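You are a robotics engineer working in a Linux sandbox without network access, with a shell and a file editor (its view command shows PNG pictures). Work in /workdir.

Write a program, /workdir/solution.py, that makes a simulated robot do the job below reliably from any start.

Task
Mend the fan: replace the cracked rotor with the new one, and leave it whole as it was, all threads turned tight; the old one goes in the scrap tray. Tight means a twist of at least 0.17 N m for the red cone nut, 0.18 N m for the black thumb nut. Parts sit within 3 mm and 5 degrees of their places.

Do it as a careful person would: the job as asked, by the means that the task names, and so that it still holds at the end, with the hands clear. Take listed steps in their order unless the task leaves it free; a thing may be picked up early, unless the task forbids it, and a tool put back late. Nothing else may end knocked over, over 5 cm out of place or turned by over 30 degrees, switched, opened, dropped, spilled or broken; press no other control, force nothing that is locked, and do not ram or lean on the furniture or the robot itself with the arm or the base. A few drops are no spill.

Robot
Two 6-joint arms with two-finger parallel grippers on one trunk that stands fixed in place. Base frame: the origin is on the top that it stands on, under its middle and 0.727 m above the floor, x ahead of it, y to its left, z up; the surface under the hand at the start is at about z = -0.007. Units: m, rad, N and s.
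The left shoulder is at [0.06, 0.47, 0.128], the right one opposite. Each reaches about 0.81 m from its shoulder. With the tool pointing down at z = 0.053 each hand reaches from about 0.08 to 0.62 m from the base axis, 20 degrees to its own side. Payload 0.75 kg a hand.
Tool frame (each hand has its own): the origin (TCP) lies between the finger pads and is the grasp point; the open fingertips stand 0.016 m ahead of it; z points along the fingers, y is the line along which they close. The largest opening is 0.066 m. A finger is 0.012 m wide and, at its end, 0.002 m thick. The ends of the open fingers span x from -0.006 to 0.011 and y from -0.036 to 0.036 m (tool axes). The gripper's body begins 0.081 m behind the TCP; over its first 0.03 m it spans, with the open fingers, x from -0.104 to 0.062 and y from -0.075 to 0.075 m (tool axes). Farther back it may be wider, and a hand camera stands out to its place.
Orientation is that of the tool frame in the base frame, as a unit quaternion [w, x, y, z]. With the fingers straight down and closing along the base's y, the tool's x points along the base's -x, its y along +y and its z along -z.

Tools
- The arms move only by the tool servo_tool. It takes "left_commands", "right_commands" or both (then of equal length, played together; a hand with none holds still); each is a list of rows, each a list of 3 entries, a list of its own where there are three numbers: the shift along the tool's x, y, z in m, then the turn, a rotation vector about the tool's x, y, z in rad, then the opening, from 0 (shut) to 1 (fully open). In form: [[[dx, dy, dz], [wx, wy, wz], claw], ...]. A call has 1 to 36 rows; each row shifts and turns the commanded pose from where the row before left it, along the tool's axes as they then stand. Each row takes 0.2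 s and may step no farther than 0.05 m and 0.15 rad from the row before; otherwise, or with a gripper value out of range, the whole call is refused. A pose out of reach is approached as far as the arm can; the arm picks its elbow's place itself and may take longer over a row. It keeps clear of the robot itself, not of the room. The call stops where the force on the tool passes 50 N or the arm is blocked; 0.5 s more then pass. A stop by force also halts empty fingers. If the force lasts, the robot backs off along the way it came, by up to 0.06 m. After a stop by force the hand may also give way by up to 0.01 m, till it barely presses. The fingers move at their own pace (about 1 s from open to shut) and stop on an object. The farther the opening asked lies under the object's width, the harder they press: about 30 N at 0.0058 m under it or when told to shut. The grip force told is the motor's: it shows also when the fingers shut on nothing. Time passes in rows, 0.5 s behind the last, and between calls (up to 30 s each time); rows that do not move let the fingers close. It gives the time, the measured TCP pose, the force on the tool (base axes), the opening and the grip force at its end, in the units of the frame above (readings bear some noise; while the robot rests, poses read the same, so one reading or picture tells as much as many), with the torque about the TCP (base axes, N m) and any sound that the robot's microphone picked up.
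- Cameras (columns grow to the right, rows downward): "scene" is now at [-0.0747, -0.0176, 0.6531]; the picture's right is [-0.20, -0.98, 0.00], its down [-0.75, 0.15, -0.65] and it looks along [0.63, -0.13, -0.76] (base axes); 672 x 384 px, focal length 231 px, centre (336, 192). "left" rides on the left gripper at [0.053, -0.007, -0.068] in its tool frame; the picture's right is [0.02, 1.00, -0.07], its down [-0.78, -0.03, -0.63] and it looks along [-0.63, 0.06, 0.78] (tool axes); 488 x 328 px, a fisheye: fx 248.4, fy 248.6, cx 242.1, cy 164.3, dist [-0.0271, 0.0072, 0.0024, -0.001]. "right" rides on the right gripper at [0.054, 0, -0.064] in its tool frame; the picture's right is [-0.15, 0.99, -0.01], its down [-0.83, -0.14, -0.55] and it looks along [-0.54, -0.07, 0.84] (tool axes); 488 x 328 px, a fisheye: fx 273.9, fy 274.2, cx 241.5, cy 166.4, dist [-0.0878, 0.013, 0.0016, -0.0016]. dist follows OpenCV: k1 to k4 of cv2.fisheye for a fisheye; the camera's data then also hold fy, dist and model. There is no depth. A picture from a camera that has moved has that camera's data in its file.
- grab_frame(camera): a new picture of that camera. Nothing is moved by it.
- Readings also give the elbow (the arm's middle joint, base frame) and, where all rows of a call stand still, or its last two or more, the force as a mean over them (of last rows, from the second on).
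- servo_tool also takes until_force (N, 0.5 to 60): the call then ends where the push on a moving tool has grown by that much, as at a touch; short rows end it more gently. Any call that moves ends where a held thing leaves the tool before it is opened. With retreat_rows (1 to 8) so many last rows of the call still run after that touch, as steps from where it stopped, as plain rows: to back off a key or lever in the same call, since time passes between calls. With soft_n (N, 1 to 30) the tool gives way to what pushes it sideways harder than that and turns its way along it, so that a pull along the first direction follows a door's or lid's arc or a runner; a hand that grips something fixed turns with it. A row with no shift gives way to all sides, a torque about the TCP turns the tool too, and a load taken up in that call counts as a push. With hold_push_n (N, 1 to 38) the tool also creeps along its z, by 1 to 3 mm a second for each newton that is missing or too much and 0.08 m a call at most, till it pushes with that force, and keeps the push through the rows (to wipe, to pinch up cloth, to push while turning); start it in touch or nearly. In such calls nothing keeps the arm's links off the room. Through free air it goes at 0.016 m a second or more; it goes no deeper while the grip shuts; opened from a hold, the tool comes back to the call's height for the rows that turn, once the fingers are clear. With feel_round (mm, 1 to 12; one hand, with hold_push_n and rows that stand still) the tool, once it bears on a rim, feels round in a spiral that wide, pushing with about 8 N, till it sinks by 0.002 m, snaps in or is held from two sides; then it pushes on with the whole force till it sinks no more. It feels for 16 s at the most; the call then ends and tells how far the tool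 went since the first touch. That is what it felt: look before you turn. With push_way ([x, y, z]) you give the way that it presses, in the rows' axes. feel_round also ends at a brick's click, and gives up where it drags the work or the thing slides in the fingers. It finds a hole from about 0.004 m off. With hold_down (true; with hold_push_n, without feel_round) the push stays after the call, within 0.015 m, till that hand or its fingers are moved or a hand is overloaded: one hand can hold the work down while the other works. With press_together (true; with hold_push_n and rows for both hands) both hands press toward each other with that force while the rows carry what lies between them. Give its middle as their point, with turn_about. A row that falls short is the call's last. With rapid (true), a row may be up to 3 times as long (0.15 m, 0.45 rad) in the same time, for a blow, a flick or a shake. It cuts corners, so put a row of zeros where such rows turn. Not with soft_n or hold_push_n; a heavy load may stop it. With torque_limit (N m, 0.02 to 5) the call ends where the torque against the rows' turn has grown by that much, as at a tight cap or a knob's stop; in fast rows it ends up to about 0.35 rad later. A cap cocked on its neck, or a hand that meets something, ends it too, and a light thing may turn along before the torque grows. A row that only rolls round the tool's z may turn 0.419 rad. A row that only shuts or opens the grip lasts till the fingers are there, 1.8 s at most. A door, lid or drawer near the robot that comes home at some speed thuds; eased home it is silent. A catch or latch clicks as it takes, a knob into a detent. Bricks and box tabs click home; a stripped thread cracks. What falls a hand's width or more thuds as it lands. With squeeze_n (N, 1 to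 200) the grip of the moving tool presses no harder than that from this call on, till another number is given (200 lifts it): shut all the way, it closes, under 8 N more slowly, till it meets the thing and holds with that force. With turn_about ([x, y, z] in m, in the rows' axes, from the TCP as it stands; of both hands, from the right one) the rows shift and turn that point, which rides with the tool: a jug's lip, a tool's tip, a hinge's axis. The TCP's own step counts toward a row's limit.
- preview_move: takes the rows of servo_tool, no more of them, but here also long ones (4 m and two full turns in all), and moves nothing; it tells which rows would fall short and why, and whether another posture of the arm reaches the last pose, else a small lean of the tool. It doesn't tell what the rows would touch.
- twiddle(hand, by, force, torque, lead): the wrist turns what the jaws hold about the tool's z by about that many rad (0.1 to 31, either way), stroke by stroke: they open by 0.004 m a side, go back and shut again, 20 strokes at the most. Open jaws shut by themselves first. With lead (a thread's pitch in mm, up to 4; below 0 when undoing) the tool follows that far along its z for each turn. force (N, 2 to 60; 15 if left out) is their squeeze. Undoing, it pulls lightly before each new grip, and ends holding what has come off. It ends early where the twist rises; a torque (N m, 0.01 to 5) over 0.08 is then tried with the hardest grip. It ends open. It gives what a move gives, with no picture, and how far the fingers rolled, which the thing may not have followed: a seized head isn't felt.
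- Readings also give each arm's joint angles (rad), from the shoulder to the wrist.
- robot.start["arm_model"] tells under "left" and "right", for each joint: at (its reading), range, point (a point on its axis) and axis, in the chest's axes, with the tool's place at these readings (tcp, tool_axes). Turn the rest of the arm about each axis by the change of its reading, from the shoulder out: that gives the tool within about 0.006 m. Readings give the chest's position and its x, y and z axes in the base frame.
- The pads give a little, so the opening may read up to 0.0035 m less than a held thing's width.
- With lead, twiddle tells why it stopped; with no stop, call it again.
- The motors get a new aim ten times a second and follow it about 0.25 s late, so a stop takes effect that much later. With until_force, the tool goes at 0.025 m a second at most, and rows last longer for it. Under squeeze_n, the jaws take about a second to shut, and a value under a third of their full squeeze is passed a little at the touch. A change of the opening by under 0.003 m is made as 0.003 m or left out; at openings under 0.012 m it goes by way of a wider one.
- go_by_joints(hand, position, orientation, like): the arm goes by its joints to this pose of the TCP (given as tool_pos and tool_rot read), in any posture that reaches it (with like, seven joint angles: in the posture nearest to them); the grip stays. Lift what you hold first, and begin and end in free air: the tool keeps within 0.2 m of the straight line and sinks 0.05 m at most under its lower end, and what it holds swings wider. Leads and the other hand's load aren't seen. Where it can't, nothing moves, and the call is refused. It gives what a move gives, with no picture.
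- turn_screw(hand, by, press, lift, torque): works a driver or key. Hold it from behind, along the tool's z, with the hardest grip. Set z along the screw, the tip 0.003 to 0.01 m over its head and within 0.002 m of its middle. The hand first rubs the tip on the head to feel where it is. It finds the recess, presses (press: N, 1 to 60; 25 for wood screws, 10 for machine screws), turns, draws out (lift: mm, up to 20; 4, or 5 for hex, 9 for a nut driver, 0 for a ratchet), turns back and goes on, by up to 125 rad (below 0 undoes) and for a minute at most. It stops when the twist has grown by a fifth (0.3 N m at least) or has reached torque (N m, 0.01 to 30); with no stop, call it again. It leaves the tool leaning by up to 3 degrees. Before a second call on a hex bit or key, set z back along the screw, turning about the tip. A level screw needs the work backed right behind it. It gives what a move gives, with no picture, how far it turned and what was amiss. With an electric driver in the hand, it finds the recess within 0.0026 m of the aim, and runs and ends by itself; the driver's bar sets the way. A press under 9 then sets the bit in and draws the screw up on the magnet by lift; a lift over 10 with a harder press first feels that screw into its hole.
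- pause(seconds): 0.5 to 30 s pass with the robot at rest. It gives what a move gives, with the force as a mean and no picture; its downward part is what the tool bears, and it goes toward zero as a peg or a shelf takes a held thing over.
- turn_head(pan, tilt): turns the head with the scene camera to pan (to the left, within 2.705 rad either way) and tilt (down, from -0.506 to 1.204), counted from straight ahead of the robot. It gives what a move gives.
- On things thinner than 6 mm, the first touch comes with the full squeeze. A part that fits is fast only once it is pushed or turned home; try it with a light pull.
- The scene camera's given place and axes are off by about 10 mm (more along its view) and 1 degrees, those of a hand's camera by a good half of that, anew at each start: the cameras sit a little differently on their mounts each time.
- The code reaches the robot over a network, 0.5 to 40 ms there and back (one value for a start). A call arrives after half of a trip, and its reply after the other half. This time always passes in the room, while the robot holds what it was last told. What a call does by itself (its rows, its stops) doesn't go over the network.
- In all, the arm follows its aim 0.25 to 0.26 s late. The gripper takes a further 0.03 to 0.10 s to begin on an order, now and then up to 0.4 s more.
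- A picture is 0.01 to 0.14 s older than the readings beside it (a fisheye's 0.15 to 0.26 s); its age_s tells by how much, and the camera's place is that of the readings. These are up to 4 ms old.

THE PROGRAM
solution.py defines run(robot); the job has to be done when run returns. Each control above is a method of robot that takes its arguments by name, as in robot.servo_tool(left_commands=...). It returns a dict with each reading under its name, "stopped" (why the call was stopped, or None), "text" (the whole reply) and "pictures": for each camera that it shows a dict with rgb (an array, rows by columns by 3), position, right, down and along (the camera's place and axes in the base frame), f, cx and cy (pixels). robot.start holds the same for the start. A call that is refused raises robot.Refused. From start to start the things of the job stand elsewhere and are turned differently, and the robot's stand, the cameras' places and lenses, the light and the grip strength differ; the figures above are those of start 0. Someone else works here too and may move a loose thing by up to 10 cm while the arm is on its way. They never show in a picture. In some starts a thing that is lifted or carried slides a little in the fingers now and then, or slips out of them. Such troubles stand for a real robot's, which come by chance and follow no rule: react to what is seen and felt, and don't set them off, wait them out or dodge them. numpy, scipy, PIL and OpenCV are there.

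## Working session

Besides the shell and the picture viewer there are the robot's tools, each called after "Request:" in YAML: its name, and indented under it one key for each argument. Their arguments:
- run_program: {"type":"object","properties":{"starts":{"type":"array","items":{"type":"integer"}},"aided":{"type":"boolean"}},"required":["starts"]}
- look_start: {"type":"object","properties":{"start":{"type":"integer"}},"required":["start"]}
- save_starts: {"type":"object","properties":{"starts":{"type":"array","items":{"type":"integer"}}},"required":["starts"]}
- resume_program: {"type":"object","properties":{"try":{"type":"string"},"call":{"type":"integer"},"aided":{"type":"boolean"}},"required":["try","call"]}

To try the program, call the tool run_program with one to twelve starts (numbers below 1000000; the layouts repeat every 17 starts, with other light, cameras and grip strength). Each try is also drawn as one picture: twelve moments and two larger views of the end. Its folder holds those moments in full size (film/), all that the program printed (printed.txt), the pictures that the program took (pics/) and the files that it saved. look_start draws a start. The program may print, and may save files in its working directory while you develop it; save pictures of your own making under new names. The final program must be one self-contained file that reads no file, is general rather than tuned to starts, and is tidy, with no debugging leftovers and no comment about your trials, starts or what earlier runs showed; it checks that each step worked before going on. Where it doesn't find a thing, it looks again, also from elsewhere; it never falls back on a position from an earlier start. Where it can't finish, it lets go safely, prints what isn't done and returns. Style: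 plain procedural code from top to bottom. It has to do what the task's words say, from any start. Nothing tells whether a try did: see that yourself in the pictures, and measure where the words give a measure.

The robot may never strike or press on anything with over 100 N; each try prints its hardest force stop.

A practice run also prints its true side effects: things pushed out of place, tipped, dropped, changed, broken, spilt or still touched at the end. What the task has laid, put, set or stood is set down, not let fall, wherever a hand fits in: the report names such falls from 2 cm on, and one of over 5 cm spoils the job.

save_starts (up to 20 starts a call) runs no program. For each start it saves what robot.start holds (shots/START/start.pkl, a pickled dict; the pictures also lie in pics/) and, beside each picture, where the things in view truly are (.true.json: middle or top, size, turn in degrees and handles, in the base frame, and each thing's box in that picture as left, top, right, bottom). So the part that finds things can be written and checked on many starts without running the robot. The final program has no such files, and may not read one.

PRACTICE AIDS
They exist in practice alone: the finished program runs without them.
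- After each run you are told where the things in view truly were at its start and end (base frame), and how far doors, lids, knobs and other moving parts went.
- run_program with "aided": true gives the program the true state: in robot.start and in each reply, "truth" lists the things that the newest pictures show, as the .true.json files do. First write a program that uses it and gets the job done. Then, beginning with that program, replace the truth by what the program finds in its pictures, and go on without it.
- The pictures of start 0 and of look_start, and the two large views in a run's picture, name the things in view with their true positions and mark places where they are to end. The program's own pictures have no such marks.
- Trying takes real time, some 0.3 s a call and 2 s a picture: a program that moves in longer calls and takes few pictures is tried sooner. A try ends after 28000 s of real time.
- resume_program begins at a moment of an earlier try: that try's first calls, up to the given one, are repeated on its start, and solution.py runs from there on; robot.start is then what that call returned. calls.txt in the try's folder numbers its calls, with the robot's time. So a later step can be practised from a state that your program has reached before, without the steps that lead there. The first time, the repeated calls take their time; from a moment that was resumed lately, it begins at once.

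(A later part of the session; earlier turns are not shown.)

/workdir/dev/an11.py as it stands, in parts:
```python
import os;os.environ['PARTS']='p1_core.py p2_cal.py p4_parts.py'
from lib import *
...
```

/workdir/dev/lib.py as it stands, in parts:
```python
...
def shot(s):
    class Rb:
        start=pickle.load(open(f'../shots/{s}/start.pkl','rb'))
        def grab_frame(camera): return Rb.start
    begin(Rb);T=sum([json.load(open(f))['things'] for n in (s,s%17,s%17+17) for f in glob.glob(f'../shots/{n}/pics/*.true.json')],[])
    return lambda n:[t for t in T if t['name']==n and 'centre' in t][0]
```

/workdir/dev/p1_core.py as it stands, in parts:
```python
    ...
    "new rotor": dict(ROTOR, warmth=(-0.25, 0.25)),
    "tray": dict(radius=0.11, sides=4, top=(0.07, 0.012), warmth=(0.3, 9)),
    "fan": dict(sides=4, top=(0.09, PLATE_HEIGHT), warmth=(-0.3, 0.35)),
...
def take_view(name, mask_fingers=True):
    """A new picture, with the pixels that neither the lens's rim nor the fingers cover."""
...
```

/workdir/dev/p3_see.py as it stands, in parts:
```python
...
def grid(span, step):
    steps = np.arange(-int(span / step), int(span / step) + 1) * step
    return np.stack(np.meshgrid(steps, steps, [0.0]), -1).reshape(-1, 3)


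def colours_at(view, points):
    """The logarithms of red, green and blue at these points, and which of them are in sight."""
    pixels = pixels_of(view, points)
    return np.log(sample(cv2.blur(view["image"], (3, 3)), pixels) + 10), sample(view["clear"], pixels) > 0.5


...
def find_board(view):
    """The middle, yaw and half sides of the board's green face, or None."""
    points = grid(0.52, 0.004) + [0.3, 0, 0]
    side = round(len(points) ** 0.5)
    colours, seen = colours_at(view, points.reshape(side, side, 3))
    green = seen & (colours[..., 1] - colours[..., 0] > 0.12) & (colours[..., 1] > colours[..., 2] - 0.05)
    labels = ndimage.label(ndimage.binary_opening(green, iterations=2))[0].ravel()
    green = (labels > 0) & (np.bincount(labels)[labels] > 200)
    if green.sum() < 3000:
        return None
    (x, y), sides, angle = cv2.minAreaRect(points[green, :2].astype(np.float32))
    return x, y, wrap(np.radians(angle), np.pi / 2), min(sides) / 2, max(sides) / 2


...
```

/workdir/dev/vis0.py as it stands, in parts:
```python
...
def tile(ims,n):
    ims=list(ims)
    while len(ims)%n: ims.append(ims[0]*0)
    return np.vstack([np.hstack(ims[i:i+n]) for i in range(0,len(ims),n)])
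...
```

```bash
cd /workdir/dev && cat old/p3.py && cat dbg.py && cat lib.py && cat t_scene.py
```

```text
def track_fan(hand, shift=0.002, swing=0.02):
    """Measure anew where the fan stands and where the hand is. Returns the view, or None."""
    view, drift = take_view(hand), np.zeros(len(SPREAD))
    drift[FAN] = shift, shift, 0.0, swing, 0.0
    drift[ARM[hand]][9:12] = 0.0005
    covariance = state["covariance"] + np.diag(drift ** 2)
    radii = (20, 12, 8, 5, 3, 2) if shift > 0.003 else (8, 5, 3, 2)
    cal, covariance, marks = fit_outline([view], bench_outline, state["cal"], covariance, radii)
    DBG("track", hand, share(marks[0][:PLATE_POINTS]), np.nansum(marks[0][:PLATE_POINTS]), share(marks[0][PLATE_POINTS:]), MM(cal[FAN] - state["cal"][FAN]), MM(true_pose(hand, view["joints"], cal)[0] - true_pose(hand, view["joints"])[0]))
    if share(marks[0][:PLATE_POINTS], 20) < 0.5:
        return None
    state["cal"], state["covariance"] = cal, covariance
    return view


def roll(hand, angle, advance=0.0, step=0.4, **options):
    count = int(abs(angle) / step) + 1
    return servo(hand, [(UP * advance / count, UP * angle / count)] * count, **options)


def holding_pose():
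    corner = min((fan_yaw() - np.pi / 4, fan_yaw() + 3 * np.pi / 4), key=np.sin)
    spot = fan_centre() + heading(corner) * 0.108 * size()
    turn = attitude(outward("right", spot), 1.08) @ spin(np.pi / 2)
    return spot - turn[:, 2] * TIP, turn


def hold_fan():
    """Press the fan onto the board with the right hand, leaning clear of the left one."""
    hand, (place, turn) = "right", holding_pose()
    set_jaws(hand, 0.0)
    swing_to(hand, place + UP * 0.09 - heading(outward(hand, place)) * 0.03, turn)
    move(hand, place + UP * 0.03, turn)
    move(hand, place + UP * 0.003, turn, step=0.008)
    DBG("hold", MM(tool(hand)[0] - place), wrench(hand), joints(hand))
    r = servo(hand, still(10), hold_push_n=6, hold_down=True, push_way=list(turn.T @ -UP))
    DBG("held", MM(tool(hand)[0] - place), wrench(hand), extra(r))


def let_fan_go():
    hand = "right"
    nudge(hand, UP * 0.08, step=0.02)
    DBG("let go", MM(tool(hand)[0]), joints(hand))
    swing_to(hand, rest_place(hand), attitude(0.5))


def push_up(hand):
    return state["reading"][hand + "_wrist_force"][2]


def nudge(hand, shift, step=0.008, **options):
    count = int(length(shift) / step) + 1
    axes = read_pose(hand, joints(hand))[1]
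    return servo(hand, [(axes.T @ shift / count, np.zeros(3))] * count, **options)


def touch_down(hand, force=4.0):
    for _ in range(8):
        nudge(hand, -UP * 0.004)
        DBG("touch", MM(tool(hand)[0]), wrench(hand))
        if push_up(hand) > force:
            break


# ---- development only
import pickle, os, time, traceback
np.set_printoptions(precision=4, suppress=True, linewidth=220, legacy='1.25')
LOG = []; CK = {}; VIEWS = []
def DBG(*a): print('[%d %.0fs]' % (len(LOG) + BASE[0], state["reading"].get("time_s", 0)), *[round(float(x), 4) if isinstance(x, (float, np.floating)) else x for x in a], file=OUT, flush=True)
OUT = open('dbg.txt', 'w')
BASE = [0]
class Spy:
    def __init__(s, r): s._r = r; s.start = r.start; s.Refused = r.Refused
    def __getattr__(s, n):
        f = getattr(s._r, n)
        def g(**k):
            r = f(**k); LOG.append((n, k, {a: b for a, b in r.items() if a != 'pictures'}))
            if r.get('truth') and n == 'grab_frame': state['truth'] = r['truth']
            return r
        return g
def extra(r):
    skip = ('time_s', 'left_', 'right_', 'chest', 'head pan', 'left joints', 'right joints')
    return ' | '.join(l for l in r['text'].split('\n') if not l.startswith(skip))
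def CHECK(name):
    CK[len(LOG) + BASE[0]] = pickle.dumps(state); DBG('CHECK', name)
_take = take_view
def take_view(name, *a, **k):
    v = _take(name, *a, **k)
    v['n'] = len(LOG) + BASE[0]
    VIEWS.append((dict({a: b for a, b in v.items() if a not in ('image', 'clear')}, clear=v['clear'].astype(np.uint8), truth=LOG[-1][2].get('truth')), pickle.dumps({a: b for a, b in state.items() if a != 'reading'}), {a: b for a, b in state['reading'].items() if a != 'pictures'}))
    return v
def TRUTH(name, near=None):
    c = [t for t in state.get('truth') or robot.start['truth'] if t['name'] == name and 'centre' in t]
    if near is not None: c.sort(key=lambda t: length(np.array(t['centre']) - near))
    return c[0] if c else None
def TT(name, near=None):
    t = TRUTH(name, near); return t and (t['centre'], t['yaw'], t['tilt'])
def RESUME(r, run, call):
    global robot
    robot = r; state.update(pickle.loads(pickle.load(open('/workdir/runs/%s/ck.pkl' % run, 'rb'))[call])); state['reading'] = r.start; BASE[0] = call
def wrench(hand):
    r = state['reading']; return 'F%s T%.2f' % (r[hand + '_wrist_force'], tool(hand)[1][:, 2] @ r[hand + '_ft_torque'])
_run = run
def run(r):
    t0 = time.time()
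    try: _run(Spy(r))
    except Exception: print(traceback.format_exc())
    DBG('real', round(time.time() - t0), 'cpu', round(time.process_time()))
    pickle.dump(LOG, open('log.pkl', 'wb')); pickle.dump(CK, open('ck.pkl', 'wb')); pickle.dump(VIEWS, open('views.pkl', 'wb')); pickle.dump(FITS, open('fits.pkl', 'wb'))
def MM(v): return np.round(np.array(v) * 1e3, 1)

VERB = [0]
def FOLLOW(hand, path, ways, aims):
    if VERB[0]: DBG('   way', np.round(ways[-1], 1), 'lag', MM(aims[-1] - joints(hand)).round(0), 'err', MM(path[-1] - joints(hand)).round(0))
FITS = []
def FIT(views, kind, outline_of, change, marks):
    DBG('fit', kind, views[-1]['n'], MM(change), round(share(np.hstack(marks), 24), 2))
    FITS.append((views[-1]['n'], kind, trace(views[-1], outline_of(views[-1], change))[0], marks[-1]))
import pickle,sys,os,glob
src=''.join(open(f).read() for f in os.environ.get('PARTS',' '.join(sorted(glob.glob('p[0-9]_*.py')))).split())
exec(src)
from vis0 import dots,tile
np.set_printoptions(precision=1,suppress=True,linewidth=200,legacy='1.25')
def DBG(*a): print(*a)
def MM(v): return np.round(np.array(v)*1e3,1)
def load_views(run): return pickle.load(open(f'../runs/{run}/views.pkl','rb'))
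def use(entry):
    v,st,rd=entry;state.update(pickle.loads(st));state['reading']=rd
    return dict(v,image=v['rgb'].astype(np.float32),clear=v['clear'].astype(np.float32))
def pick_view(V,n): return use(min(V,key=lambda x:abs(x[0]['n']-n)))

def FIT(views,kind,outline_of,change,marks): state['lastfit']=(trace(views[-1],outline_of(views[-1],change))[0],marks[-1]);DBG('fit',kind,MM(change),round(share(np.hstack(marks),24),2))
def FOLLOW(*a): pass
def CHECK(*a): pass
import json
def shot(s):
    class Rb:
        start=pickle.load(open(f'../shots/{s}/start.pkl','rb'))
        def grab_frame(camera): return Rb.start
    begin(Rb);T=sum([json.load(open(f))['things'] for n in (s,s%17,s%17+17) for f in glob.glob(f'../shots/{n}/pics/*.true.json')],[])
    return lambda n:[t for t in T if t['name']==n and 'centre' in t][0]
from lib import *
import lib,time
msgs=[]
lib.DBG=lambda *a:msgs.append(a)
for s in map(int,sys.argv[1:]):
    g=shot(s)
    t0=time.time();v=take_view('scene');msgs.clear();ok=find_bench(v);f=g('exhaust fan frame');e=fan_centre()[:2]-f['centre'][:2]
    out=[s,ok,msgs[-1][1],MM(e).round(0),round(wrap(np.degrees(fan_yaw())-f['yaw'],90),1),'k%.2f'%(size()-f['size'][0]/.19),'z',MM(board_height()-f['foot_top_z'][0]),'b',MM(state['cal'][BOARD][:2]-g('fan repair board')['centre'][:2]-e).round(0)]
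    for n,tn in(('new rotor','new rotor'),('tray','scrap tray')):
        p=search(v,n,(np.array([.3,-.15,board_height()]),np.eye(3)),.33)
        out+=[n[-5:],msgs[-1][2],round(float(msgs[-1][3]),2),p and MM(p[0][:2]-g(tn)['centre'][:2]-e).round(0)]
    print(*out,'%.0fs'%(time.time()-t0))
```

```bash
cd /workdir/dev && cat x7.py x8.py t_col.py show.py lg.py zoom.py; cat old/p4_parts.py; ls ../runs; ls ../shots | wc -l
```

```text
def run(r):
    RESUME(r,'008_start9',250);h='left';k=size()
    state['lag']={x:SAG+np.outer([-1,1],PLAY) for x in HANDS};state['aim']={x:read_pose(x,joints(x)+SAG)[:2] for x in HANDS}
    def sync(h):
        g,G=state['aim'][h];v=rot_vector(G);a=length(v)
        state['reading']=r.go_by_joints(hand=h,position=[float(x) for x in g],orientation=[float(x) for x in np.r_[np.cos(a/2),np.sin(a/2)*v/a]])
    p,R=tool(h);R=attitude(outward(h,p));set_jaws(h,0.05);move(h,p+UP*0.04,R,learn=0);sync(h);let_fan_go();hold_fan();move(h,p+UP*0.05,R);move(h,p+UP*0.03,R)
    nut=(fan_centre()-UP*0.0138*k,np.eye(3));z0=nut[0][2];up=UP*(0.005+TIP)
    S=attitude(outward(h,p)-2.8)
    for i in range(12):
        roll(h,joints(h)[5]+2.8);servo(h,still(1))
        nut,ql=fit_part([take_view(h)],'cone nut',(nut[0],np.eye(3)),[.004,.004,.0007],0.002,radii=(20,12,8,5,3,2));DBG(MM(nut[0]-fan_centre()),MM(tool(h)[0]-nut[0]-up),TT('red cone nut'))
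        (lower if i==0 else settle)(h,nut[0]+up,S,within=0.001,height=0.0015)
        w=set_jaws(h,0);rr=roll(h,-5.6,-0.001);DBG('turned',w,MM(tool(h)[0]-nut[0]-up),wrench(h),extra(rr),MM(tool('right')[0]));nut=(nut[0]+UP*0.001,0)
        if i>=6:
            a,A=tool(h);move(h,a+UP*0.012,A,step=0.006,learn=0);DBG('pull',MM(tool(h)[0]-a),wrench(h))
            if tool(h)[0][2]-a[2]>0.007: break
            move(h,a,A,learn=0)
        set_jaws(h,0.05)
    a,A=tool(h);move(h,a+UP*0.02,A);move(h,p+UP*0.05,R,rest=1);take_view(h);DBG(TT('red cone nut'),width(h));CHECK('red off')
    g=np.r_[0.22,0.16,board_height()+up[2]];G=attitude(outward(h,g))
    move(h,p+UP*0.07,R);move(h,np.r_[g[:2],0.15],G);lower(h,g+UP*0.002,G,within=.003);move(h,g-UP*0.003,G,learn=0);DBG(MM(tool(h)[0]-g),wrench(h));set_jaws(h,0.05)
    move(h,g+UP*0.04,G,rest=1);take_view(h);DBG(g,TT('red cone nut'));move(h,np.r_[g[:2],0.165],G);park(h)
    h='right';let_fan_go();set_jaws(h,0.06)
    R=attitude(outward(h,p));move(h,p+UP*0.09,R);move(h,p+UP*0.06,R,rest=1);track_fan(h,.01,.1)
    c=fan_centre()+UP*(-0.0138*k-0.007+TIP)
    move(h,c+UP*0.025,R,rest=1);track_fan(h)
    lower(h,c,R);take_view(h);DBG(MM(tool(h)[0]-c),wrench(h));CHECK('at rotor');DBG(set_jaws(h,0),MM(tool(h)[0]-c))
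    for i in range(6):
        move(h,tool(h)[0]+UP*0.01,R,learn=0);DBG('lift',MM(tool(h)[0]-c),wrench(h),width(h))
    servo(h,still(1));take_view(h);DBG(TT('cracked rotor'),TT('exhaust fan frame'));CHECK('rotor up')
    t=np.r_[0.359,-0.265,board_height()+(0.004+0.024)*k-0.007+TIP];T=attitude(outward(h,t))
    move(h,np.r_[c[:2],0.16],R);move(h,np.r_[t[:2],0.16],T,rest=1);take_view(h);lower(h,t+UP*0.002,T,within=.003);move(h,t-UP*0.003,T,learn=0);DBG(MM(tool(h)[0]-t),wrench(h));set_jaws(h,0.066)
    move(h,t+UP*0.06,T,rest=1);take_view(h);move(h,t+UP*0.14,spin(1)@T,rest=1);take_view(h);move(h,t+UP*0.14,spin(-1)@T,rest=1);take_view(h);DBG(TT('cracked rotor'),TT('scrap tray'))
    move(h,np.r_[c[:2],0.16],R,rest=1);track_fan(h);move(h,c+UP*0.03,R,rest=1);track_fan(h);move(h,c,R,rest=1);take_view(h);move(h,c,spin(1.5)@R,rest=1);take_view(h);move(h,np.r_[c[:2],0.16],R)
    n=np.r_[0.172,-0.177,t[2]];N=attitude(outward(h,n))
    for z,s in((0.13,0),(0.09,-1.2),(0.06,1.2),(0.03,0)): move(h,n+UP*z,spin(s)@N,rest=1);take_view(h)
    DBG(TT('new rotor'));CHECK('over new')
def run(r):
    RESUME(r,'012_start9',329);BASE[0]=313;h='left';k=size();state['aim'][h]=read_pose(h,joints(h)+lag(h,0))[:2]
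    p,R=tool(h);R=attitude(outward(h,p));up=UP*(0.005+TIP);nut=(p-up,0);p=p-UP*0.007;S=attitude(outward(h,p)-2.8)
    for i in range(9):
        set_jaws(h,0.05);roll(h,joints(h)[5]+2.8);servo(h,still(1));z=nut[0][2]
        nut,ql=see_part(take_view(h),'cone nut',(nut[0]+UP*.0006*(i>0),np.eye(3)),0.015,shift=[.002,.002,.001],tilt=0.002);DBG(MM(nut[0]-fan_centre()),MM(tool(h)[0]-nut[0]-up),TT('red cone nut'))
        settle(h,nut[0]+up,S,within=0.0012,height=0.0015)
        w=set_jaws(h,0)
        if i and nut[0][2]-z<0.0003: break
        rr=roll(h,-5.6,-0.0009);DBG('turned',w,MM(tool(h)[0]-nut[0]-up),wrench(h),extra(rr))
    a,A=tool(h);move(h,a+UP*0.02,A);move(h,p+UP*0.05,R,rest=1);take_view(h);DBG(TT('red cone nut'),width(h));CHECK('red off')
    g=np.r_[0.22,0.16,board_height()+up[2]];G=attitude(outward(h,g))
    move(h,p+UP*0.07,R);move(h,np.r_[g[:2],0.15],G);lower(h,g+UP*0.002,G,within=.003);move(h,g-UP*0.003,G,learn=0);DBG(MM(tool(h)[0]-g),wrench(h));set_jaws(h,0.05)
    move(h,g+UP*0.04,G,rest=1);take_view(h);DBG(g,TT('red cone nut'));move(h,np.r_[g[:2],0.165],G);park(h)
    h='right';let_fan_go();set_jaws(h,0.06)
    R=attitude(outward(h,p));move(h,p+UP*0.09,R);move(h,p+UP*0.06,R,rest=1);track_fan(h,.01,.1)
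    c=fan_centre()+UP*(-0.0138*k-0.007+TIP)
    move(h,c+UP*0.025,R,rest=1);track_fan(h)
    lower(h,c,R);take_view(h);DBG(MM(tool(h)[0]-c),wrench(h));CHECK('at rotor');DBG(set_jaws(h,0),MM(tool(h)[0]-c))
    for i in range(6):
        move(h,c+UP*0.01*(i+1),R,learn=0);DBG('lift',MM(tool(h)[0]-c),wrench(h),width(h))
    servo(h,still(1));take_view(h);DBG(TT('cracked rotor'),TT('exhaust fan frame'));CHECK('rotor up')
    t=np.r_[0.359,-0.265,board_height()+(0.004+0.024)*k-0.007+TIP];T=attitude(outward(h,t))
    move(h,np.r_[c[:2],0.16],R);move(h,np.r_[t[:2],0.16],T,rest=1);take_view(h);lower(h,t+UP*0.002,T,within=.003);move(h,t-UP*0.003,T,learn=0);DBG(MM(tool(h)[0]-t),wrench(h));set_jaws(h,0.066)
    move(h,t+UP*0.06,T,rest=1);take_view(h);move(h,t+UP*0.14,spin(1)@T,rest=1);take_view(h);move(h,t+UP*0.14,spin(-1)@T,rest=1);take_view(h);DBG(TT('cracked rotor'),TT('scrap tray'))
    move(h,np.r_[c[:2],0.16],R,rest=1);track_fan(h);move(h,c+UP*0.03,R,rest=1);track_fan(h);move(h,c,R,rest=1);take_view(h);move(h,c,spin(1.5)@R,rest=1);take_view(h);move(h,np.r_[c[:2],0.16],R)
    n=np.r_[0.172,-0.177,t[2]];N=attitude(outward(h,n))
    for z,s in((0.13,0),(0.09,-1.2),(0.06,1.2),(0.03,0)): move(h,n+UP*z,spin(s)@N,rest=1);take_view(h)
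    DBG(TT('new rotor'));CHECK('over new')
from lib import *
import json
np.set_printoptions(precision=2)
R=[]
for s in range(37):
    G=shot(s);g=lambda n:np.array(G(n)['centre'])
    v=take_view('scene');row=[]
    for p,sp in((g('fan repair board')+[-.03,.28,0],.05),([.07,.15,0],.03),(g('wire guard')+[0,0,.02],.0),(g('new rotor'),.025),(g('scrap tray'),.04),([0,-.45,0],.03)):
        c,seen=colours_at(v,(grid(sp or .025,.002)+p)[None]);c=c[0]
        if not sp: c=c[np.argsort(c[:,0]-c[:,2])[:60]]
        c=np.median(c,0);row+=[c[1]-c[0],c[0]-c[2]]
    R.append(row)
R=np.array(R)
for i,n in enumerate('board table knob rotor tray base'.split()): print(n,'G-R',np.percentile(R[:,2*i],[0,10,50,90,100]),'R-B',np.percentile(R[:,2*i+1],[0,10,50,90,100]))
import sys,pickle,cv2,numpy as np
from vis0 import tile
V=pickle.load(open(f'../runs/{sys.argv[1]}/views.pkl','rb'))
print([(v['n'],v['name'][0]) for v,_,_ in V]) if len(sys.argv)<3 else 0
ims=[]
for n in sys.argv[2:]:
    v=min(V,key=lambda x:abs(x[0]['n']-int(n)))[0];im=v['rgb'][...,::-1]
    im=im[20:348,92:580] if v['name']=='scene' else im[::-1,::-1]
    im=(255*(im/255.)**0.75).astype(np.uint8).copy();cv2.putText(im,str(v['n']),(5,20),0,.6,(0,255,255),2);ims.append(im)
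if ims: cv2.imwrite('../pics/a.png',tile(ims,min(len(ims),3 if len(ims) in(3,5,6,9) else 4)))
import pickle,sys,numpy as np
L=pickle.load(open(f'../runs/{sys.argv[1]}/log.pkl','rb'));N=len(open(f'../runs/{sys.argv[1]}/calls.txt').read().strip().split('\n'));base=N-len(L)
for i in range(int(sys.argv[2]),int(sys.argv[3])+1):
    n,k,r=L[i-base-1]
    if n=='grab_frame': print(i,n);continue
    h=sys.argv[4] if len(sys.argv)>4 else 'left' if 'left_commands' in k or k.get('hand')=='left' else 'right';c=k.get(h+'_commands')
    print(i,h[0],len(c) if c else n,c and (np.sum([x[0] for x in c],0)*1e3).round(1).tolist(),c and np.sum([x[1] for x in c],0).round(2).tolist(),r[h+'_tool_pos'],'q',np.array(r[h+'_joint angles'])[[0,1,3,4,5,6]].tolist(),'F',r[h+'_wrist_force'],r[h+'_ft_torque'][2],'w',r[h+'_gripper_width'],r['stopped'] or '')
import sys,pickle,cv2,numpy as np
from vis0 import tile
ims=[];C={}
for a in sys.argv[1:]:
    run,n,x,y,h=a.split(',');x,y,h=int(x),int(y),int(h)
    import glob;run=glob.glob(f'../runs/{run}*')[0]
    if run not in C: C[run]=pickle.load(open(f'{run}/views.pkl','rb'))
    v=min(C[run],key=lambda e:abs(e[0]['n']-int(n)))[0];im=v['rgb'][...,::-1]
    if v['name']!='scene': im=im[::-1,::-1]
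    im=cv2.getRectSubPix(im.copy(),(2*h,2*h),(x,y));im=cv2.resize((255*(im/255.)**0.65).astype(np.uint8),(480,480),interpolation=cv2.INTER_CUBIC);cv2.putText(im,str(v['n']),(5,20),0,.6,(0,255,255),2);ims.append(im)
cv2.imwrite('../pics/a.png',tile(ims,min(3,len(ims))))
# ---------------------------------------------------------------- seeing the parts
# A part's pose is the middle of its underside and its axes.

def drum(eye, radius, low, high, count=36):
    """The outline of an upright cylinder as seen from the eye."""
    foot = circle(radius, low, count)
    foot[:, 9] = ((eye - foot[:, :3])[:, :2] * foot[:, :2]).sum(1) > 0
    half = np.arccos(min(1.0, radius / (length(eye[:2]) + 1e-9)))
    flanks = [heading(bearing(eye) + side * half) * radius for side in (1, -1)]
    return np.vstack([circle(radius, high, count), foot]
                     + [line(at + UP * low, at + UP * high, 4, seen=half > 0.3, inset=0.2) for at in flanks])


def part_outline(kind, eye):
    if kind == "thumb nut":
        return drum(eye, 0.0125, 0.0, 0.0158)
    if kind == "cone nut":
        return np.vstack([drum(eye, 0.0152, 0.0, 0.0133), circle(0.005, 0.0226, 12)])


def fit_part(views, kind, pose, shift, tilt=0.01, swing=0.001, radii=(8, 5, 3, 2)):
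    """The pose of a part that is known to within this shift, tilt and swing, and how well it fits."""
    def outline_of(view, change):
        eye, (place, turn) = camera(view), shifted(pose, change)
        outline = part_outline(kind, (eye[0] - place) @ turn / size())
        return seen_from(placed(outline, place, turn * size()), eye)

    spread = np.r_[np.broadcast_to(shift, 3), tilt, tilt, swing]
    change, _, marks = fit_outline(views, outline_of, np.zeros(6), np.diag(spread ** 2), radii)
    FIT(views, kind, outline_of, change, marks)
    return shifted(pose, change), share(np.hstack(marks), 24)


def edge_support(view, outline, shifts, blur):
    """For each shift of an outline, how well the picture's edges run along it (0 to 1)."""
    image = cv2.GaussianBlur(view["image"], (0, 0), blur)
    down, right = np.gradient(image, axis=(0, 1))
    grain = np.dstack([(right ** 2 - down ** 2).sum(2), (2 * right * down).sum(2)])
    grain *= (view["clear"] / ((right ** 2 + down ** 2).sum(2) + (5 / blur) ** 2))[..., None]
    place, axes = camera(view)
    outline = outline[outline[:, 9] > 0]
    points = (outline[:, :3] + shifts[:, None] - place) @ axes
    pixels = project(view, points)
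    way = project(view, points + 1e-4 * outline[:, 3:6] @ axes) - pixels
    double = 2 * np.arctan2(way[..., 1], way[..., 0])
    found = sample(grain, pixels)
    total = -(found[..., 0] * np.cos(double) + found[..., 1] * np.sin(double)).sum(1)
    return total / np.maximum(sample(view["clear"], pixels).sum(1), 0.6 * len(outline))


def grid(span, step):
    steps = np.arange(-int(span / step), int(span / step) + 1) * step
    return np.stack(np.meshgrid(steps, steps, [0.0]), -1).reshape(-1, 3)


def see_part(view, kind, pose, span, **options):
    outline = placed(part_outline(kind, (camera(view)[0] - pose[0]) @ pose[1] / size()), pose[0], pose[1] * size())
    shifts = grid(span, 0.001)
    support = edge_support(view, outline, shifts, 1.5)
    DBG("search", MM(shifts[support.argmax()]), support.max())
    return fit_part([view], kind, (pose[0] + shifts[support.argmax()], pose[1]), **options)


002_start1
003_start1
004_start2
004_start6
005_start0
006_start0
006_start3
006_start5
007_start9
008_start9
009_start0
009_start9
010_start9
011_start9
012_start9
013_start9
37
```

View /workdir/start0/pics/000_scene.png

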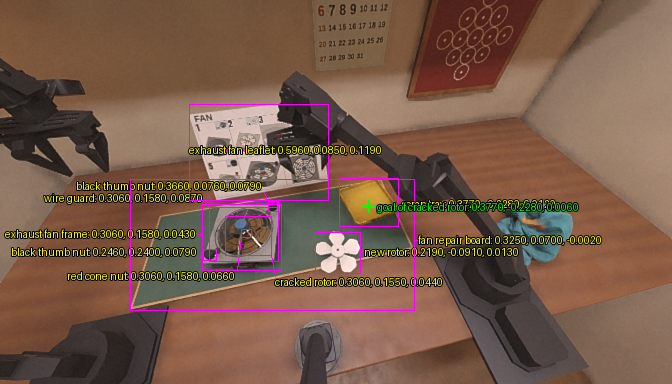

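```bash
cd /workdir/dev && python3 - <<'E'
s=open('p3_see.py').read()
old=s[s.index("    green = seen & (colours"):s.index("    labels = ndimage.label(ndimage.binary_opening")]
new='''    greenness = np.where(seen & (colours[..., 1] > colours[..., 2] - 0.05), colours[..., 1] - colours[..., 0], -1.0)
    green = np.abs(greenness - np.sort(greenness.ravel())[-4000]) < 0.08
'''
s=s.replace(old,new);open('p3_see.py','w').write(s)
s=open('p1_core.py').read()
s=s.replace('"tray": dict(radius=0.11, sides=4, top=(0.07, 0.012), warmth=(0.3, 9))','"tray": dict(radius=0.11, sides=4, top=(0.07, 0.012), warmth=(0.5, 9))');open('p1_core.py','w').write(s)
E
(python3 t_scene.py $(seq 0 2 36) > /tmp/a.txt 2>&1 & python3 t_scene.py $(seq 1 2 36) > /tmp/b.txt 2>&1; wait); sort -n /tmp/a.txt /tmp/b.txt
```

```text
              ~~~~^^^^
    out=[s,ok,msgs[-1][1],MM(e).round(0),round(wrap(np.degrees(fan_yaw())-f['yaw'],90),1),'k%.2f'%(size()-f['size'][0]/.19),'z',MM(board_height()-f['foot_top_z'][0]),'b',MM(state['cal'][BOARD][:2]-g('fan repair board')['centre'][:2]-e).round(0)]
  File "/workdir/dev/t_scene.py", line 8, in <module>
0 True [0.79, 0.8, 0.8] [ 9. 13.] 0.4 k0.04 z 0.3 b [ 2. -1.] rotor 4500 0.7 [-5. -6.] tray 5245 0.84 [ 2. -7.] 2s
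IndexError: list index out of range
Traceback (most recent call last):
1 True [0.72, 0.78, 0.31] [-11.   7.] 0.2 k0.01 z 0.0 b [4. 1.] rotor 3803 0.72 [ 6. -1.] tray 1729 0.87 [7. 4.] 2s
2 True [0.51, 0.9, 0.9] [26. -2.] 0.4 k-0.02 z -7.1 b [-6.  0.] rotor 4646 0.73 [-6. -1.] tray 4536 0.77 [-16.   9.] 3s
3 True [0.45, 0.88, 0.59] [-2. -4.] 0.1 k-0.04 z 4.2 b [-5. -2.] rotor 4226 0.73 [-2.  1.] tray 582 0.82 [-6.  3.] 3s
4 True [0.48, 0.9, 0.91] [-1.  1.] 0.4 k0.05 z -1.2 b [ 8. -1.] rotor 6591 0.72 [ 4. -1.] tray 3388 0.87 [12.  1.] 1s
6 True [0.89, 0.9, 0.54] [-4. 10.] 1.2 k0.01 z -1.4 b [-0. -1.] rotor 4598 0.82 [5. 0.] tray 5104 0.86 [9. 2.] 1s
8 True [0.52, 0.55, 0.89] [ 9. 10.] 0.2 k-0.02 z -1.7 b [-4.  1.] rotor 5921 0.7 [ 0. -2.] tray 3433 0.92 [-3.  4.] 2s
10 True [0.65, 0.66, 0.64] [-5. -2.] 0.2 k0.05 z 2.5 b [11.  4.] rotor 4545 0.65 [11.  0.] tray 7392 0.93 [19.  2.] 1s
12 True [0.59, 0.88, 0.88] [ 3. -1.] -0.6 k-0.01 z 1.5 b [-3.  0.] rotor 6252 0.76 [-1.  6.] tray 432 0.93 [-11.   2.] 1s
14 True [0.59, 0.81, 0.82] [-12.   5.] 0.1 k0.00 z -3.7 b [4. 2.] rotor 4074 0.78 [9. 5.] tray 1114 0.77 [3. 6.] 1s
16 True [0.88, 0.88, 0.67] [-7.  6.] 0.2 k0.00 z -1.1 b [-0.  0.] rotor 3988 0.77 [ 1. -4.] tray 3580 0.87 [4. 2.] 1s
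18 True [0.36, 0.69, 0.7] [-5. -4.] -1.2 k0.06 z -1.2 b [9. 3.] rotor 3653 0.7 [ 6. -1.] tray 1871 0.69 [-4.  4.] 1s
20 True [0.61, 0.88, 0.88] [-10.   1.] 0.3 k-0.01 z 4.7 b [-3.  0.] rotor 3806 0.73 [1. 2.] tray 7667 0.81 [-3.  4.] 1s
22 True [0.68, 0.79, 0.78] [-9.  2.] 0.2 k0.01 z -3.1 b [-4. -0.] rotor 4327 0.8 [-8. -4.] tray 4292 0.93 [-3. -5.] 1s
24 True [0.46, 0.9, 0.9] [10. 16.] -0.1 k-0.01 z -2.7 b [-6. -4.] rotor 7317 0.7 [-11.  -5.] tray 370 0.87 [-8. -5.] 2s
26 True [0.84, 0.85, 0.8] [-14.   2.] 0.5 k0.05 z 0.5 b [9. 3.] rotor 3674 0.6 [10.  8.] tray 264 0.86 [4. 8.] 1s
28 True [0.91, 0.88, 0.82] [-8.  5.] 1.8 k0.01 z 0.3 b [5. 7.] rotor 3902 0.75 [12.  9.] tray 6193 0.94 [11. 13.] 1s
30 True [0.48, 0.86, 0.85] [1. 8.] 1.7 k-0.06 z 5.4 b [-5. -4.] rotor 4603 0.81 [-0.  3.] tray 1423 0.83 [-11.  17.] 1s
32 True [0.51, 0.5, 0.84] [11.  7.] 0.3 k-0.01 z -2.4 b [-4.  0.] rotor 4763 0.8 [-6. -1.] tray 3766 0.91 [-6.  3.] 1s
34 True [0.76, 0.59, 0.59] [-1.  1.] -0.1 k-0.01 z 1.7 b [-2.  2.] rotor 5294 0.7 [-0.  1.] tray 2912 0.87 [-4.  6.] 1s
36 True [0.52, 0.86, 0.86] [12. -2.] 0.1 k-0.02 z -5.0 b [-7.  0.] rotor 4895 0.7 [-9. -1.] tray 2501 0.79 [-7.  4.] 1s
```

```bash
cd /workdir/dev && cat /tmp/b.txt | tail -8; sed -i "s/and 'centre' in t\]\[0\]/and 'centre' in t][0] if any(t['name']==n and 'centre' in t for t in T) else dict(centre=[0,0,0],yaw=0,size=[0],foot_top_z=[0])/" lib.py; python3 t_scene.py $(seq 5 2 36)
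```

```text
1 True [0.72, 0.78, 0.31] [-11.   7.] 0.2 k0.01 z 0.0 b [4. 1.] rotor 3803 0.72 [ 6. -1.] tray 1729 0.87 [7. 4.] 2s
3 True [0.45, 0.88, 0.59] [-2. -4.] 0.1 k-0.04 z 4.2 b [-5. -2.] rotor 4226 0.73 [-2.  1.] tray 582 0.82 [-6.  3.] 3s
Traceback (most recent call last):
  File "/workdir/dev/t_scene.py", line 8, in <module>
    out=[s,ok,msgs[-1][1],MM(e).round(0),round(wrap(np.degrees(fan_yaw())-f['yaw'],90),1),'k%.2f'%(size()-f['size'][0]/.19),'z',MM(board_height()-f['foot_top_z'][0]),'b',MM(state['cal'][BOARD][:2]-g('fan repair board')['centre'][:2]-e).round(0)]
              ~~~~^^^^
IndexError: list index out of rangeTraceback (most recent call last):
  File "/workdir/dev/t_scene.py", line 8, in <module>
    out=[s,ok,msgs[-1][1],MM(e).round(0),round(wrap(np.degrees(fan_yaw())-f['yaw'],90),1),'k%.2f'%(size()-f['size'][0]/.19),'z',MM(board_height()-f['foot_top_z'][0]),'b',MM(state['cal'][BOARD][:2]-g('fan repair board')['centre'][:2]-e).round(0)]
              ~~~~^^^^
IndexError: list index out of range
```

```bash
cd /workdir/dev && cat > t_b.py <<'E'
from lib import *
ims=[]
for s in map(int,sys.argv[1:]):
    g=shot(s);view=take_view('scene')
    points = grid(0.52, 0.004) + [0.3, 0, 0]
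    side = round(len(points) ** 0.5)
    colours, seen = colours_at(view, points.reshape(side, side, 3))
    im=(np.exp(colours)-10).clip(0,255).astype(np.uint8)[...,::-1]
    a=((colours[...,1]-colours[...,0])*400+128).clip(0,255).astype(np.uint8)
    b=((colours[...,1]-colours[...,2])*400+128).clip(0,255).astype(np.uint8)
    c=((colours[...,1]-colours[...,[0,2]].mean(-1))*800+128).clip(0,255).astype(np.uint8)
    ims+=[im]+[np.dstack([x]*3) for x in(a,b,c)]
cv2.imwrite('../pics/a.png',tile(ims,4))
E
python3 t_b.py 5 7 10
```

```text
(no output)
```

View /workdir/pics/a.png

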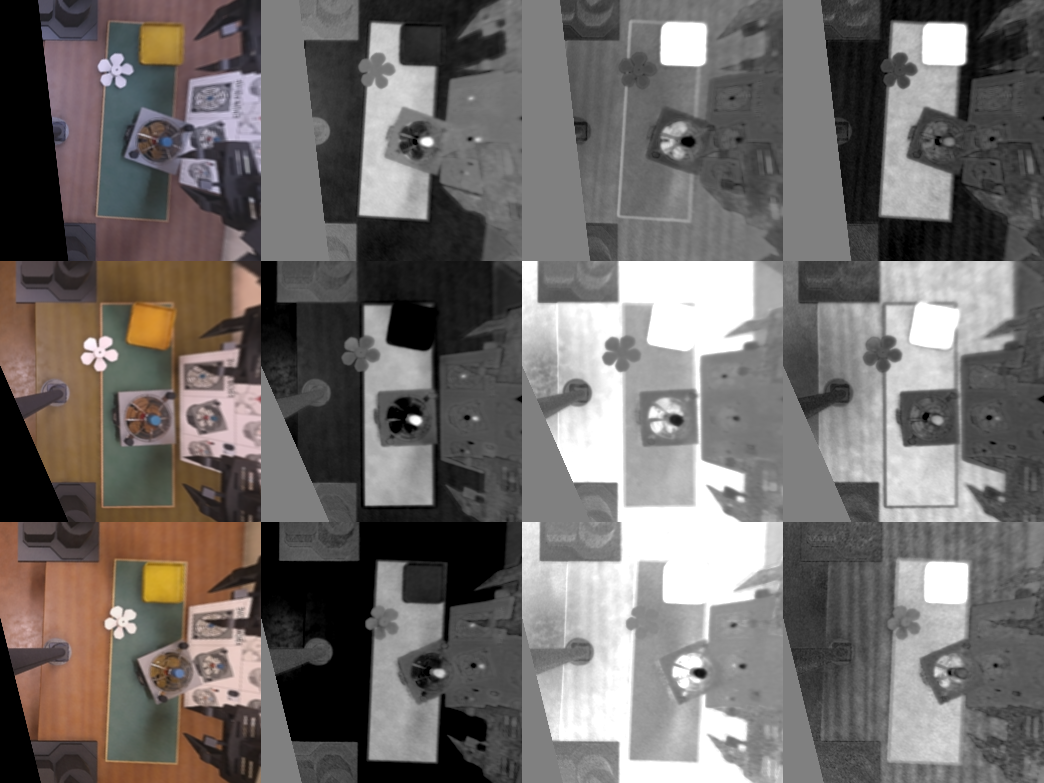

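```bash
cd /workdir/dev && sed -i 's/colours\[..., 1\] > colours\[..., 2\] - 0.05), colours/colours[..., 1] > colours[..., 2] - 0.2), colours/' p3_see.py && (python3 t_scene.py $(seq 0 2 36) > /tmp/a.txt 2>&1 & python3 t_scene.py $(seq 1 2 36) > /tmp/b.txt 2>&1; wait); sort -n /tmp/a.txt /tmp/b.txt
```

```text
0 True [0.79, 0.8, 0.8] [ 9. 13.] 0.4 k0.04 z 0.3 b [ 2. -1.] rotor 4500 0.7 [-5. -6.] tray 5245 0.84 [ 2. -7.] 2s
1 True [0.72, 0.78, 0.31] [-11.   7.] 0.2 k0.01 z 0.0 b [4. 1.] rotor 3803 0.72 [ 6. -1.] tray 1729 0.87 [7. 4.] 2s
2 True [0.51, 0.9, 0.9] [26. -2.] 0.4 k-0.02 z -7.1 b [-6.  0.] rotor 4646 0.73 [-6. -1.] tray 4536 0.77 [-16.   9.] 2s
3 True [0.45, 0.88, 0.59] [-2. -4.] 0.1 k-0.04 z 4.2 b [-5. -2.] rotor 4226 0.73 [-2.  1.] tray 582 0.82 [-6.  3.] 2s
4 True [0.48, 0.9, 0.91] [-1.  1.] 0.4 k0.05 z -1.2 b [ 8. -1.] rotor 6591 0.72 [ 4. -1.] tray 3388 0.87 [12.  1.] 2s
5 True [0.74, 0.74, 0.66] [2. 5.] 0.8 k-0.04 z -2.3 b [-13.  -0.] rotor 11983 0.79 [-14.  -2.] tray 362 0.88 [-19.   8.] 4s
6 True [0.89, 0.9, 0.54] [-4. 10.] 1.2 k0.01 z -1.4 b [-0. -1.] rotor 4598 0.82 [5. 0.] tray 5104 0.86 [9. 2.] 1s
7 True [0.65, 0.9, 0.92] [-6.  3.] 0.2 k0.04 z -3.1 b [5. 5.] rotor 4200 0.71 [0. 3.] tray 5184 0.86 [3. 8.] 2s
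8 True [0.52, 0.55, 0.89] [ 9. 10.] 0.2 k-0.02 z -1.7 b [-4.  1.] rotor 5921 0.7 [ 0. -2.] tray 3433 0.92 [-3.  4.] 3s
9 True [0.8, 0.82, 0.78] [ 2. -3.] -0.5 k0.04 z 1.0 b [5. 2.] rotor 3630 0.67 [5. 3.] tray 5018 0.85 [-1.  3.] 2s
10 True [0.65, 0.66, 0.64] [-5. -2.] 0.2 k0.05 z 2.5 b [11.  4.] rotor 4545 0.65 [11.  0.] tray 7392 0.93 [19.  2.] 2s
11 True [0.9, 0.9, 0.48] [20. 15.] 0.3 k0.01 z -0.9 b [ -1. -12.] rotor 4027 0.71 [ -5. -18.] tray 4331 0.89 [  5. -25.] 2s
12 True [0.59, 0.88, 0.88] [ 3. -1.] -0.6 k-0.01 z 1.5 b [-3.  0.] rotor 6252 0.76 [-1.  6.] tray 432 0.93 [-11.   2.] 1s
13 True [0.44, 0.4, 0.86] [-6. -4.] 0.3 k-0.00 z 4.7 b [-2. -1.] rotor 5932 0.78 [1. 4.] tray 420 0.87 [-4. -4.] 2s
14 True [0.55, 0.81, 0.82] [-12.   5.] 0.1 k0.00 z -3.7 b [4. 2.] rotor 4072 0.77 [9. 5.] tray 1117 0.77 [3. 7.] 1s
15 True [0.39, 0.39, 0.66] [-1. -7.] 0.7 k-0.02 z -3.9 b [ 8. 11.] rotor 7252 0.83 [6. 8.] tray 458 0.89 [11.  5.] 2s
16 True [0.88, 0.88, 0.68] [-7.  6.] 0.2 k0.00 z -1.1 b [-0.  0.] rotor 3984 0.77 [ 1. -4.] tray 3583 0.87 [4. 2.] 1s
17 True [0.79, 0.68, 0.6] [1. 7.] -0.2 k-0.01 z 1.1 b [-4. -1.] rotor 4870 0.74 [-8.  0.] tray 350 0.89 [-6. -6.] 2s
18 True [0.36, 0.69, 0.7] [-5. -4.] -1.2 k0.06 z -1.2 b [9. 3.] rotor 3653 0.7 [ 6. -1.] tray 1871 0.69 [-4.  4.] 2s
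19 True [0.46, 0.9, 0.89] [5. 7.] 0.1 k-0.02 z -4.7 b [-10.  -1.] rotor 4956 0.64 [-13.   2.] tray 858 0.89 [-22.   6.] 1s
20 True [0.61, 0.88, 0.88] [-10.   1.] 0.3 k-0.01 z 4.7 b [-3.  0.] rotor 3806 0.73 [1. 2.] tray 7667 0.81 [-3.  4.] 2s
21 True [0.6, 0.89, 0.91] [1. 4.] -0.5 k0.05 z -1.5 b [ 4. -3.] rotor 9365 0.71 [ 2. -4.] tray 315 0.93 [ 4. -8.] 3s
22 True [0.68, 0.79, 0.78] [-9.  2.] 0.2 k0.01 z -3.1 b [-4. -0.] rotor 4327 0.8 [-8. -4.] tray 4292 0.93 [-3. -5.] 2s
23 True [0.82, 0.92, 0.92] [ -1. -13.] -0.3 k0.03 z -2.7 b [-2. -1.] rotor 4184 0.79 [-3. -4.] tray 5280 0.93 [ 1. -9.] 2s
24 True [0.46, 0.9, 0.9] [10. 16.] -0.1 k-0.01 z -2.7 b [-6. -4.] rotor 7317 0.7 [-11.  -5.] tray 370 0.87 [-8. -5.] 2s
25 True [0.42, 0.36, 0.89] [10.  8.] 0.0 k-0.02 z -2.4 b [-5. -0.] rotor 4722 0.71 [-6. -1.] tray 4325 0.83 [-4.  0.] 2s
26 True [0.84, 0.85, 0.8] [-14.   2.] 0.5 k0.05 z 0.5 b [9. 3.] rotor 3674 0.6 [10.  8.] tray 264 0.86 [4. 8.] 1s
27 True [0.72, 0.44, 0.71] [-11.  -0.] -0.4 k0.01 z 4.0 b [3. 2.] rotor 5056 0.71 [ 0. -1.] tray 4028 0.9 [-3.  7.] 1s
28 True [0.91, 0.88, 0.82] [-8.  5.] 1.8 k0.01 z 0.3 b [5. 7.] rotor 3902 0.75 [12.  9.] tray 6193 0.94 [11. 13.] 2s
29 True [0.54, 0.64, 0.9] [2. 6.] 0.2 k0.00 z 3.0 b [-1. -1.] rotor 4034 0.75 [ 5. -1.] tray 3569 0.93 [0. 0.] 2s
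30 True [0.48, 0.86, 0.85] [1. 8.] 1.7 k-0.06 z 5.4 b [-5. -4.] rotor 4603 0.81 [-0.  3.] tray 1423 0.83 [-11.  17.] 2s
31 True [0.46, 0.82, 0.86] [-4.  6.] 0.0 k0.00 z -2.8 b [ 1. -0.] rotor 5995 0.73 [ 7. -2.] tray 315 0.81 [ 1. -0.] 2s
32 True [0.51, 0.5, 0.84] [11.  7.] 0.3 k-0.01 z -2.4 b [-4.  0.] rotor 4763 0.8 [-6. -1.] tray 3766 0.91 [-6.  3.] 2s
33 True [0.71, 0.85, 0.63] [13. -6.] -0.3 k0.02 z -0.2 b [-1. -2.] rotor 5218 0.77 [-3. -9.] tray 5859 0.87 [-5. -9.] 2s
34 True [0.75, 0.59, 0.59] [-1.  1.] -0.2 k-0.01 z 1.7 b [-2.  2.] rotor 5294 0.71 [-0.  0.] tray 2912 0.87 [-4.  6.] 2s
35 True [0.7, 0.71, 0.39] [-8. -2.] -0.4 k0.01 z 0.6 b [7. 3.] rotor 6120 0.65 [15.  3.] tray 798 0.85 [ 4. 13.] 2s
36 True [0.52, 0.86, 0.86] [12. -2.] 0.1 k-0.02 z -5.0 b [-7.  0.] rotor 4894 0.69 [-9. -1.] tray 2503 0.78 [-7.  4.] 2s
```

```bash
cd /workdir/dev && python3 show.py 013_start9; python3 show.py 008_start9; python3 show.py 007_start9; cat x6.py x5.py x4.py
```

```text
[(317, 'l'), (323, 'l'), (329, 'l'), (334, 'l'), (343, 'l'), (351, 'r'), (353, 'r'), (360, 'r'), (369, 'r'), (372, 'r'), (378, 'r'), (380, 'r'), (382, 'r'), (384, 'r'), (386, 'r'), (388, 'r'), (390, 'r'), (393, 'r'), (395, 'r'), (397, 'r'), (399, 'r')]
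[(151, 'l'), (158, 'l'), (163, 'l'), (209, 'l'), (215, 'l'), (218, 'l'), (229, 'l'), (233, 'l'), (240, 'l'), (243, 'l'), (245, 'l'), (249, 'l'), (252, 'l'), (254, 'l'), (256, 'l'), (258, 'l'), (260, 'l'), (262, 'l'), (264, 'l'), (266, 'l'), (268, 'l'), (270, 'l')]
[(4, 'l'), (7, 'l'), (11, 'r'), (14, 'r'), (16, 'r'), (18, 'r'), (20, 'r'), (22, 'r'), (24, 'r'), (27, 'l'), (29, 'l'), (31, 'l'), (33, 'l'), (35, 'l'), (38, 'l'), (53, 'l'), (63, 'l'), (64, 's'), (71, 'l'), (79, 'l'), (81, 'l'), (87, 'l'), (89, 'l'), (95, 'l'), (97, 'l'), (103, 'l'), (105, 'l'), (111, 'l'), (113, 'l'), (119, 'l'), (121, 'l'), (127, 'l'), (129, 'l'), (135, 'l'), (137, 'l'), (143, 'l'), (145, 'l'), (147, 'l')]
def run(r):
    RESUME(r,'008_start9',250);h='left';k=size()
    state['lag']={x:SAG+np.outer([-1,1],PLAY) for x in HANDS};state['aim']={x:read_pose(x,joints(x)+SAG)[:2] for x in HANDS}
    p,R=tool(h)
    roll(h,-2.8);take_view(h);DBG(MM(tool(h)[0]-p),wrench(h),TT('red cone nut'))
    for i in range(14):
        set_jaws(h,0.04);roll(h,5.7);w=set_jaws(h,0);r=roll(h,-5.7,-0.001);DBG('turned',w,MM(tool(h)[0]-p),wrench(h),extra(r))
        r=nudge(h,UP*0.012);take_view(h);DBG('pull',MM(tool(h)[0]-p),wrench(h),extra(r),TT('red cone nut'))
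        if TT('red cone nut')[0][2]>0.067+0.016: break
        nudge(h,-UP*0.012)
    move(h,p+UP*0.03,tool(h)[1]);move(h,p+UP*0.04,R,rest=1);take_view(h);CHECK('red off')
    g=np.r_[0.22,0.16,board_height()+0.021];G=attitude(outward(h,g))
    move(h,p+UP*0.09,R);move(h,np.r_[g[:2],0.165],G);move(h,g+UP*0.02,G);move(h,g+UP*0.003,G,step=.005);touch_down(h);nudge(h,UP*0.006);set_jaws(h,0.05)
    move(h,g+UP*0.04,G,rest=1);take_view(h);DBG(g,TT('red cone nut'));move(h,np.r_[g[:2],0.165],G)
    set_jaws(h,0.055);move(h,p+UP*0.09,R);move(h,p+UP*0.04,R,rest=1);track_fan(h)
    c=fan_centre()+UP*(-0.0133*k-0.007+TIP)
    move(h,c+UP*0.02,R,rest=1);track_fan(h)
    lower(h,c,R);take_view(h);DBG(MM(tool(h)[0]-c),wrench(h));CHECK('at rotor');touch_down(h);DBG(MM(tool(h)[0]-c));nudge(h,UP*0.012);DBG(MM(tool(h)[0]-c));DBG(set_jaws(h,0),MM(tool(h)[0]-c))
    for i in range(10):
        r=nudge(h,UP*0.005);DBG('lift',MM(tool(h)[0]-c),wrench(h),width(h),extra(r))
    servo(h,still(1));take_view(h);DBG(TT('cracked rotor'),TT('exhaust fan frame'));CHECK('rotor up')
def run(r):
    begin(r);h='left';VERB[0]=1
    def err(p,R): a,A=tool(h);return MM(p-a),MM(rot_vector(R@A.T)).round(0),wrench(h)
    move('right',rest_place('right'),attitude(.5),step=.04)
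    for n,p in enumerate(([.31,.02,.16],[.22,-.02,.16],[.40,.07,.16],[.25,.28,.16])):
        p=np.array(p);R=attitude(outward(h,p))
        move(h,p+UP*.06,R);DBG('over',*err(p+UP*.06,R))
        if n==2:
            g,G=state['aim'][h];v=rot_vector(G);a=length(v)
            state['reading']=r.go_by_joints(hand=h,position=[float(x) for x in g],orientation=[float(x) for x in np.r_[np.cos(a/2),np.sin(a/2)*v/a]]);DBG('gbj',*err(p+UP*.06,R),extra(state['reading']))
        move(h,p+UP*.01,R,step=.01);DBG('down',*err(p+UP*.01,R))
        move(h,p,R,step=.005);DBG('down',*err(p,R))
        settle(h,p,R,within=.0003);DBG('settled',*err(p,R))
        servo(h,still(15));DBG('rested',*err(p,R))
        for d in ([.002,0,0],[0,.002,0],[0,0,0]):
            settle(h,p+d,R,within=.0003);DBG('shift',*err(p+d,R))
        roll(h,2.5);roll(h,-2.5);DBG('rolled',*err(p,R))
        move(h,p+UP*.06,R);DBG('up',*err(p+UP*.06,R),MM(state['lag'][h]).round(0).tolist())
def put(h,xy,z,name,R=None):
    p=np.r_[xy,board_height()+z];R=attitude(outward(h,p)) if R is None else R
    a=tool(h)[0];move(h,np.r_[a[:2],0.165],tool(h)[1]);move(h,np.r_[xy,0.165],R);move(h,p+UP*0.03,R,rest=2);take_view(h);move(h,p,R,step=0.006);touch_down(h)
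    nudge(h,UP*0.006);DBG('unl',MM(tool(h)[0]-p),wrench(h));set_jaws(h,0.045);DBG('open',MM(tool(h)[0]-p));move(h,p+UP*0.04,R,rest=2);take_view(h);DBG(p,TT(name,p))
    move(h,np.r_[xy,0.165],R)
def run(r):
    RESUME(r,'007_start9',147);h='left';k=size()
    put(h,[0.22,0.22],0.02,'black thumb nut')
    n=max((0,1),key=lambda i:stud(i)[0])
    up=UP*(EAR*size()+0.004+TIP);R=attitude(outward(h,stud(n)))
    set_jaws(h,0.04);move(h,stud(n)+up+UP*0.07,R);move(h,stud(n)+up+UP*0.04,R,rest=2);track_fan(h);DBG(TT('exhaust fan frame'))
    p=stud(n)+up;R=spin(-2.85)@R;move(h,p+UP*0.035,R)
    lower(h,p,R);DBG(MM(tool(h)[0]-p))
    for i in range(10):
        w=set_jaws(h,0);r=roll(h,-5.7,-0.0009);DBG('turned',w,MM(tool(h)[0]-p),wrench(h),extra(r))
        if i>=7:
            r=nudge(h,UP*0.014);DBG('pull',MM(tool(h)[0]-p),wrench(h),extra(r))
            if push_up(h)>-6: break
            nudge(h,-UP*0.014)
        set_jaws(h,0.036);r=roll(h,5.7)
    put(h,[0.22,0.28],0.02,'black thumb nut')
    CHECK('nuts off')
    up=UP*(KNOB_TOP*size()+0.003);R=attitude(outward(h,fan_centre()))
    move(h,fan_centre()+up+UP*0.05,R,rest=2);track_fan(h);DBG(TT('exhaust fan frame'),TT('wire guard'))
    lower(h,fan_centre()+up,R);DBG('knob',MM(tool(h)[0]-fan_centre()-up),set_jaws(h,0))
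    for i in range(4): move(h,fan_centre()+up+UP*0.01*(i+1),R,step=0.005);DBG(MM(tool(h)[0]-fan_centre()-up),wrench(h))
    servo(h,still(2));track_fan(h);DBG(TT('exhaust fan frame'),TT('wire guard'))
    CHECK('guard up')
    put(h,[0.35,0.27],up[2],'wire guard',spin(0.9)@R)
    up=UP*(-0.013*k+0.005+TIP);R=attitude(outward(h,fan_centre()))
    move(h,np.r_[fan_centre()[:2],0.165],R,rest=2);track_fan(h);move(h,fan_centre()+up+UP*0.04,R,rest=2);track_fan(h)
    p=fan_centre()+up;lower(h,p,R);take_view(h);DBG(MM(tool(h)[0]-p),set_jaws(h,0),TT('red cone nut'),TT('cracked rotor'),TT('exhaust fan frame'))
    CHECK('at red')
    for a in(-.1,-.1,-.1,-.1,.4,.1,.1,.1,.1,.1):
        roll(h,a);take_view(h);DBG(a,joints(h)[5],wrench(h),extra(state['reading']),TT('red cone nut'),TT('cracked rotor'),TT('exhaust fan frame'))
```

```bash
cd /workdir/dev && python3 show.py 013_start9 334 343 353 369 372 378 384 386 388 393 395 399 && cp ../pics/a.png ../pics/b.png && python3 show.py 008_start9 151 158 163 209 218 229 233 240 243 245 249 252
```

```text
(no output)
```

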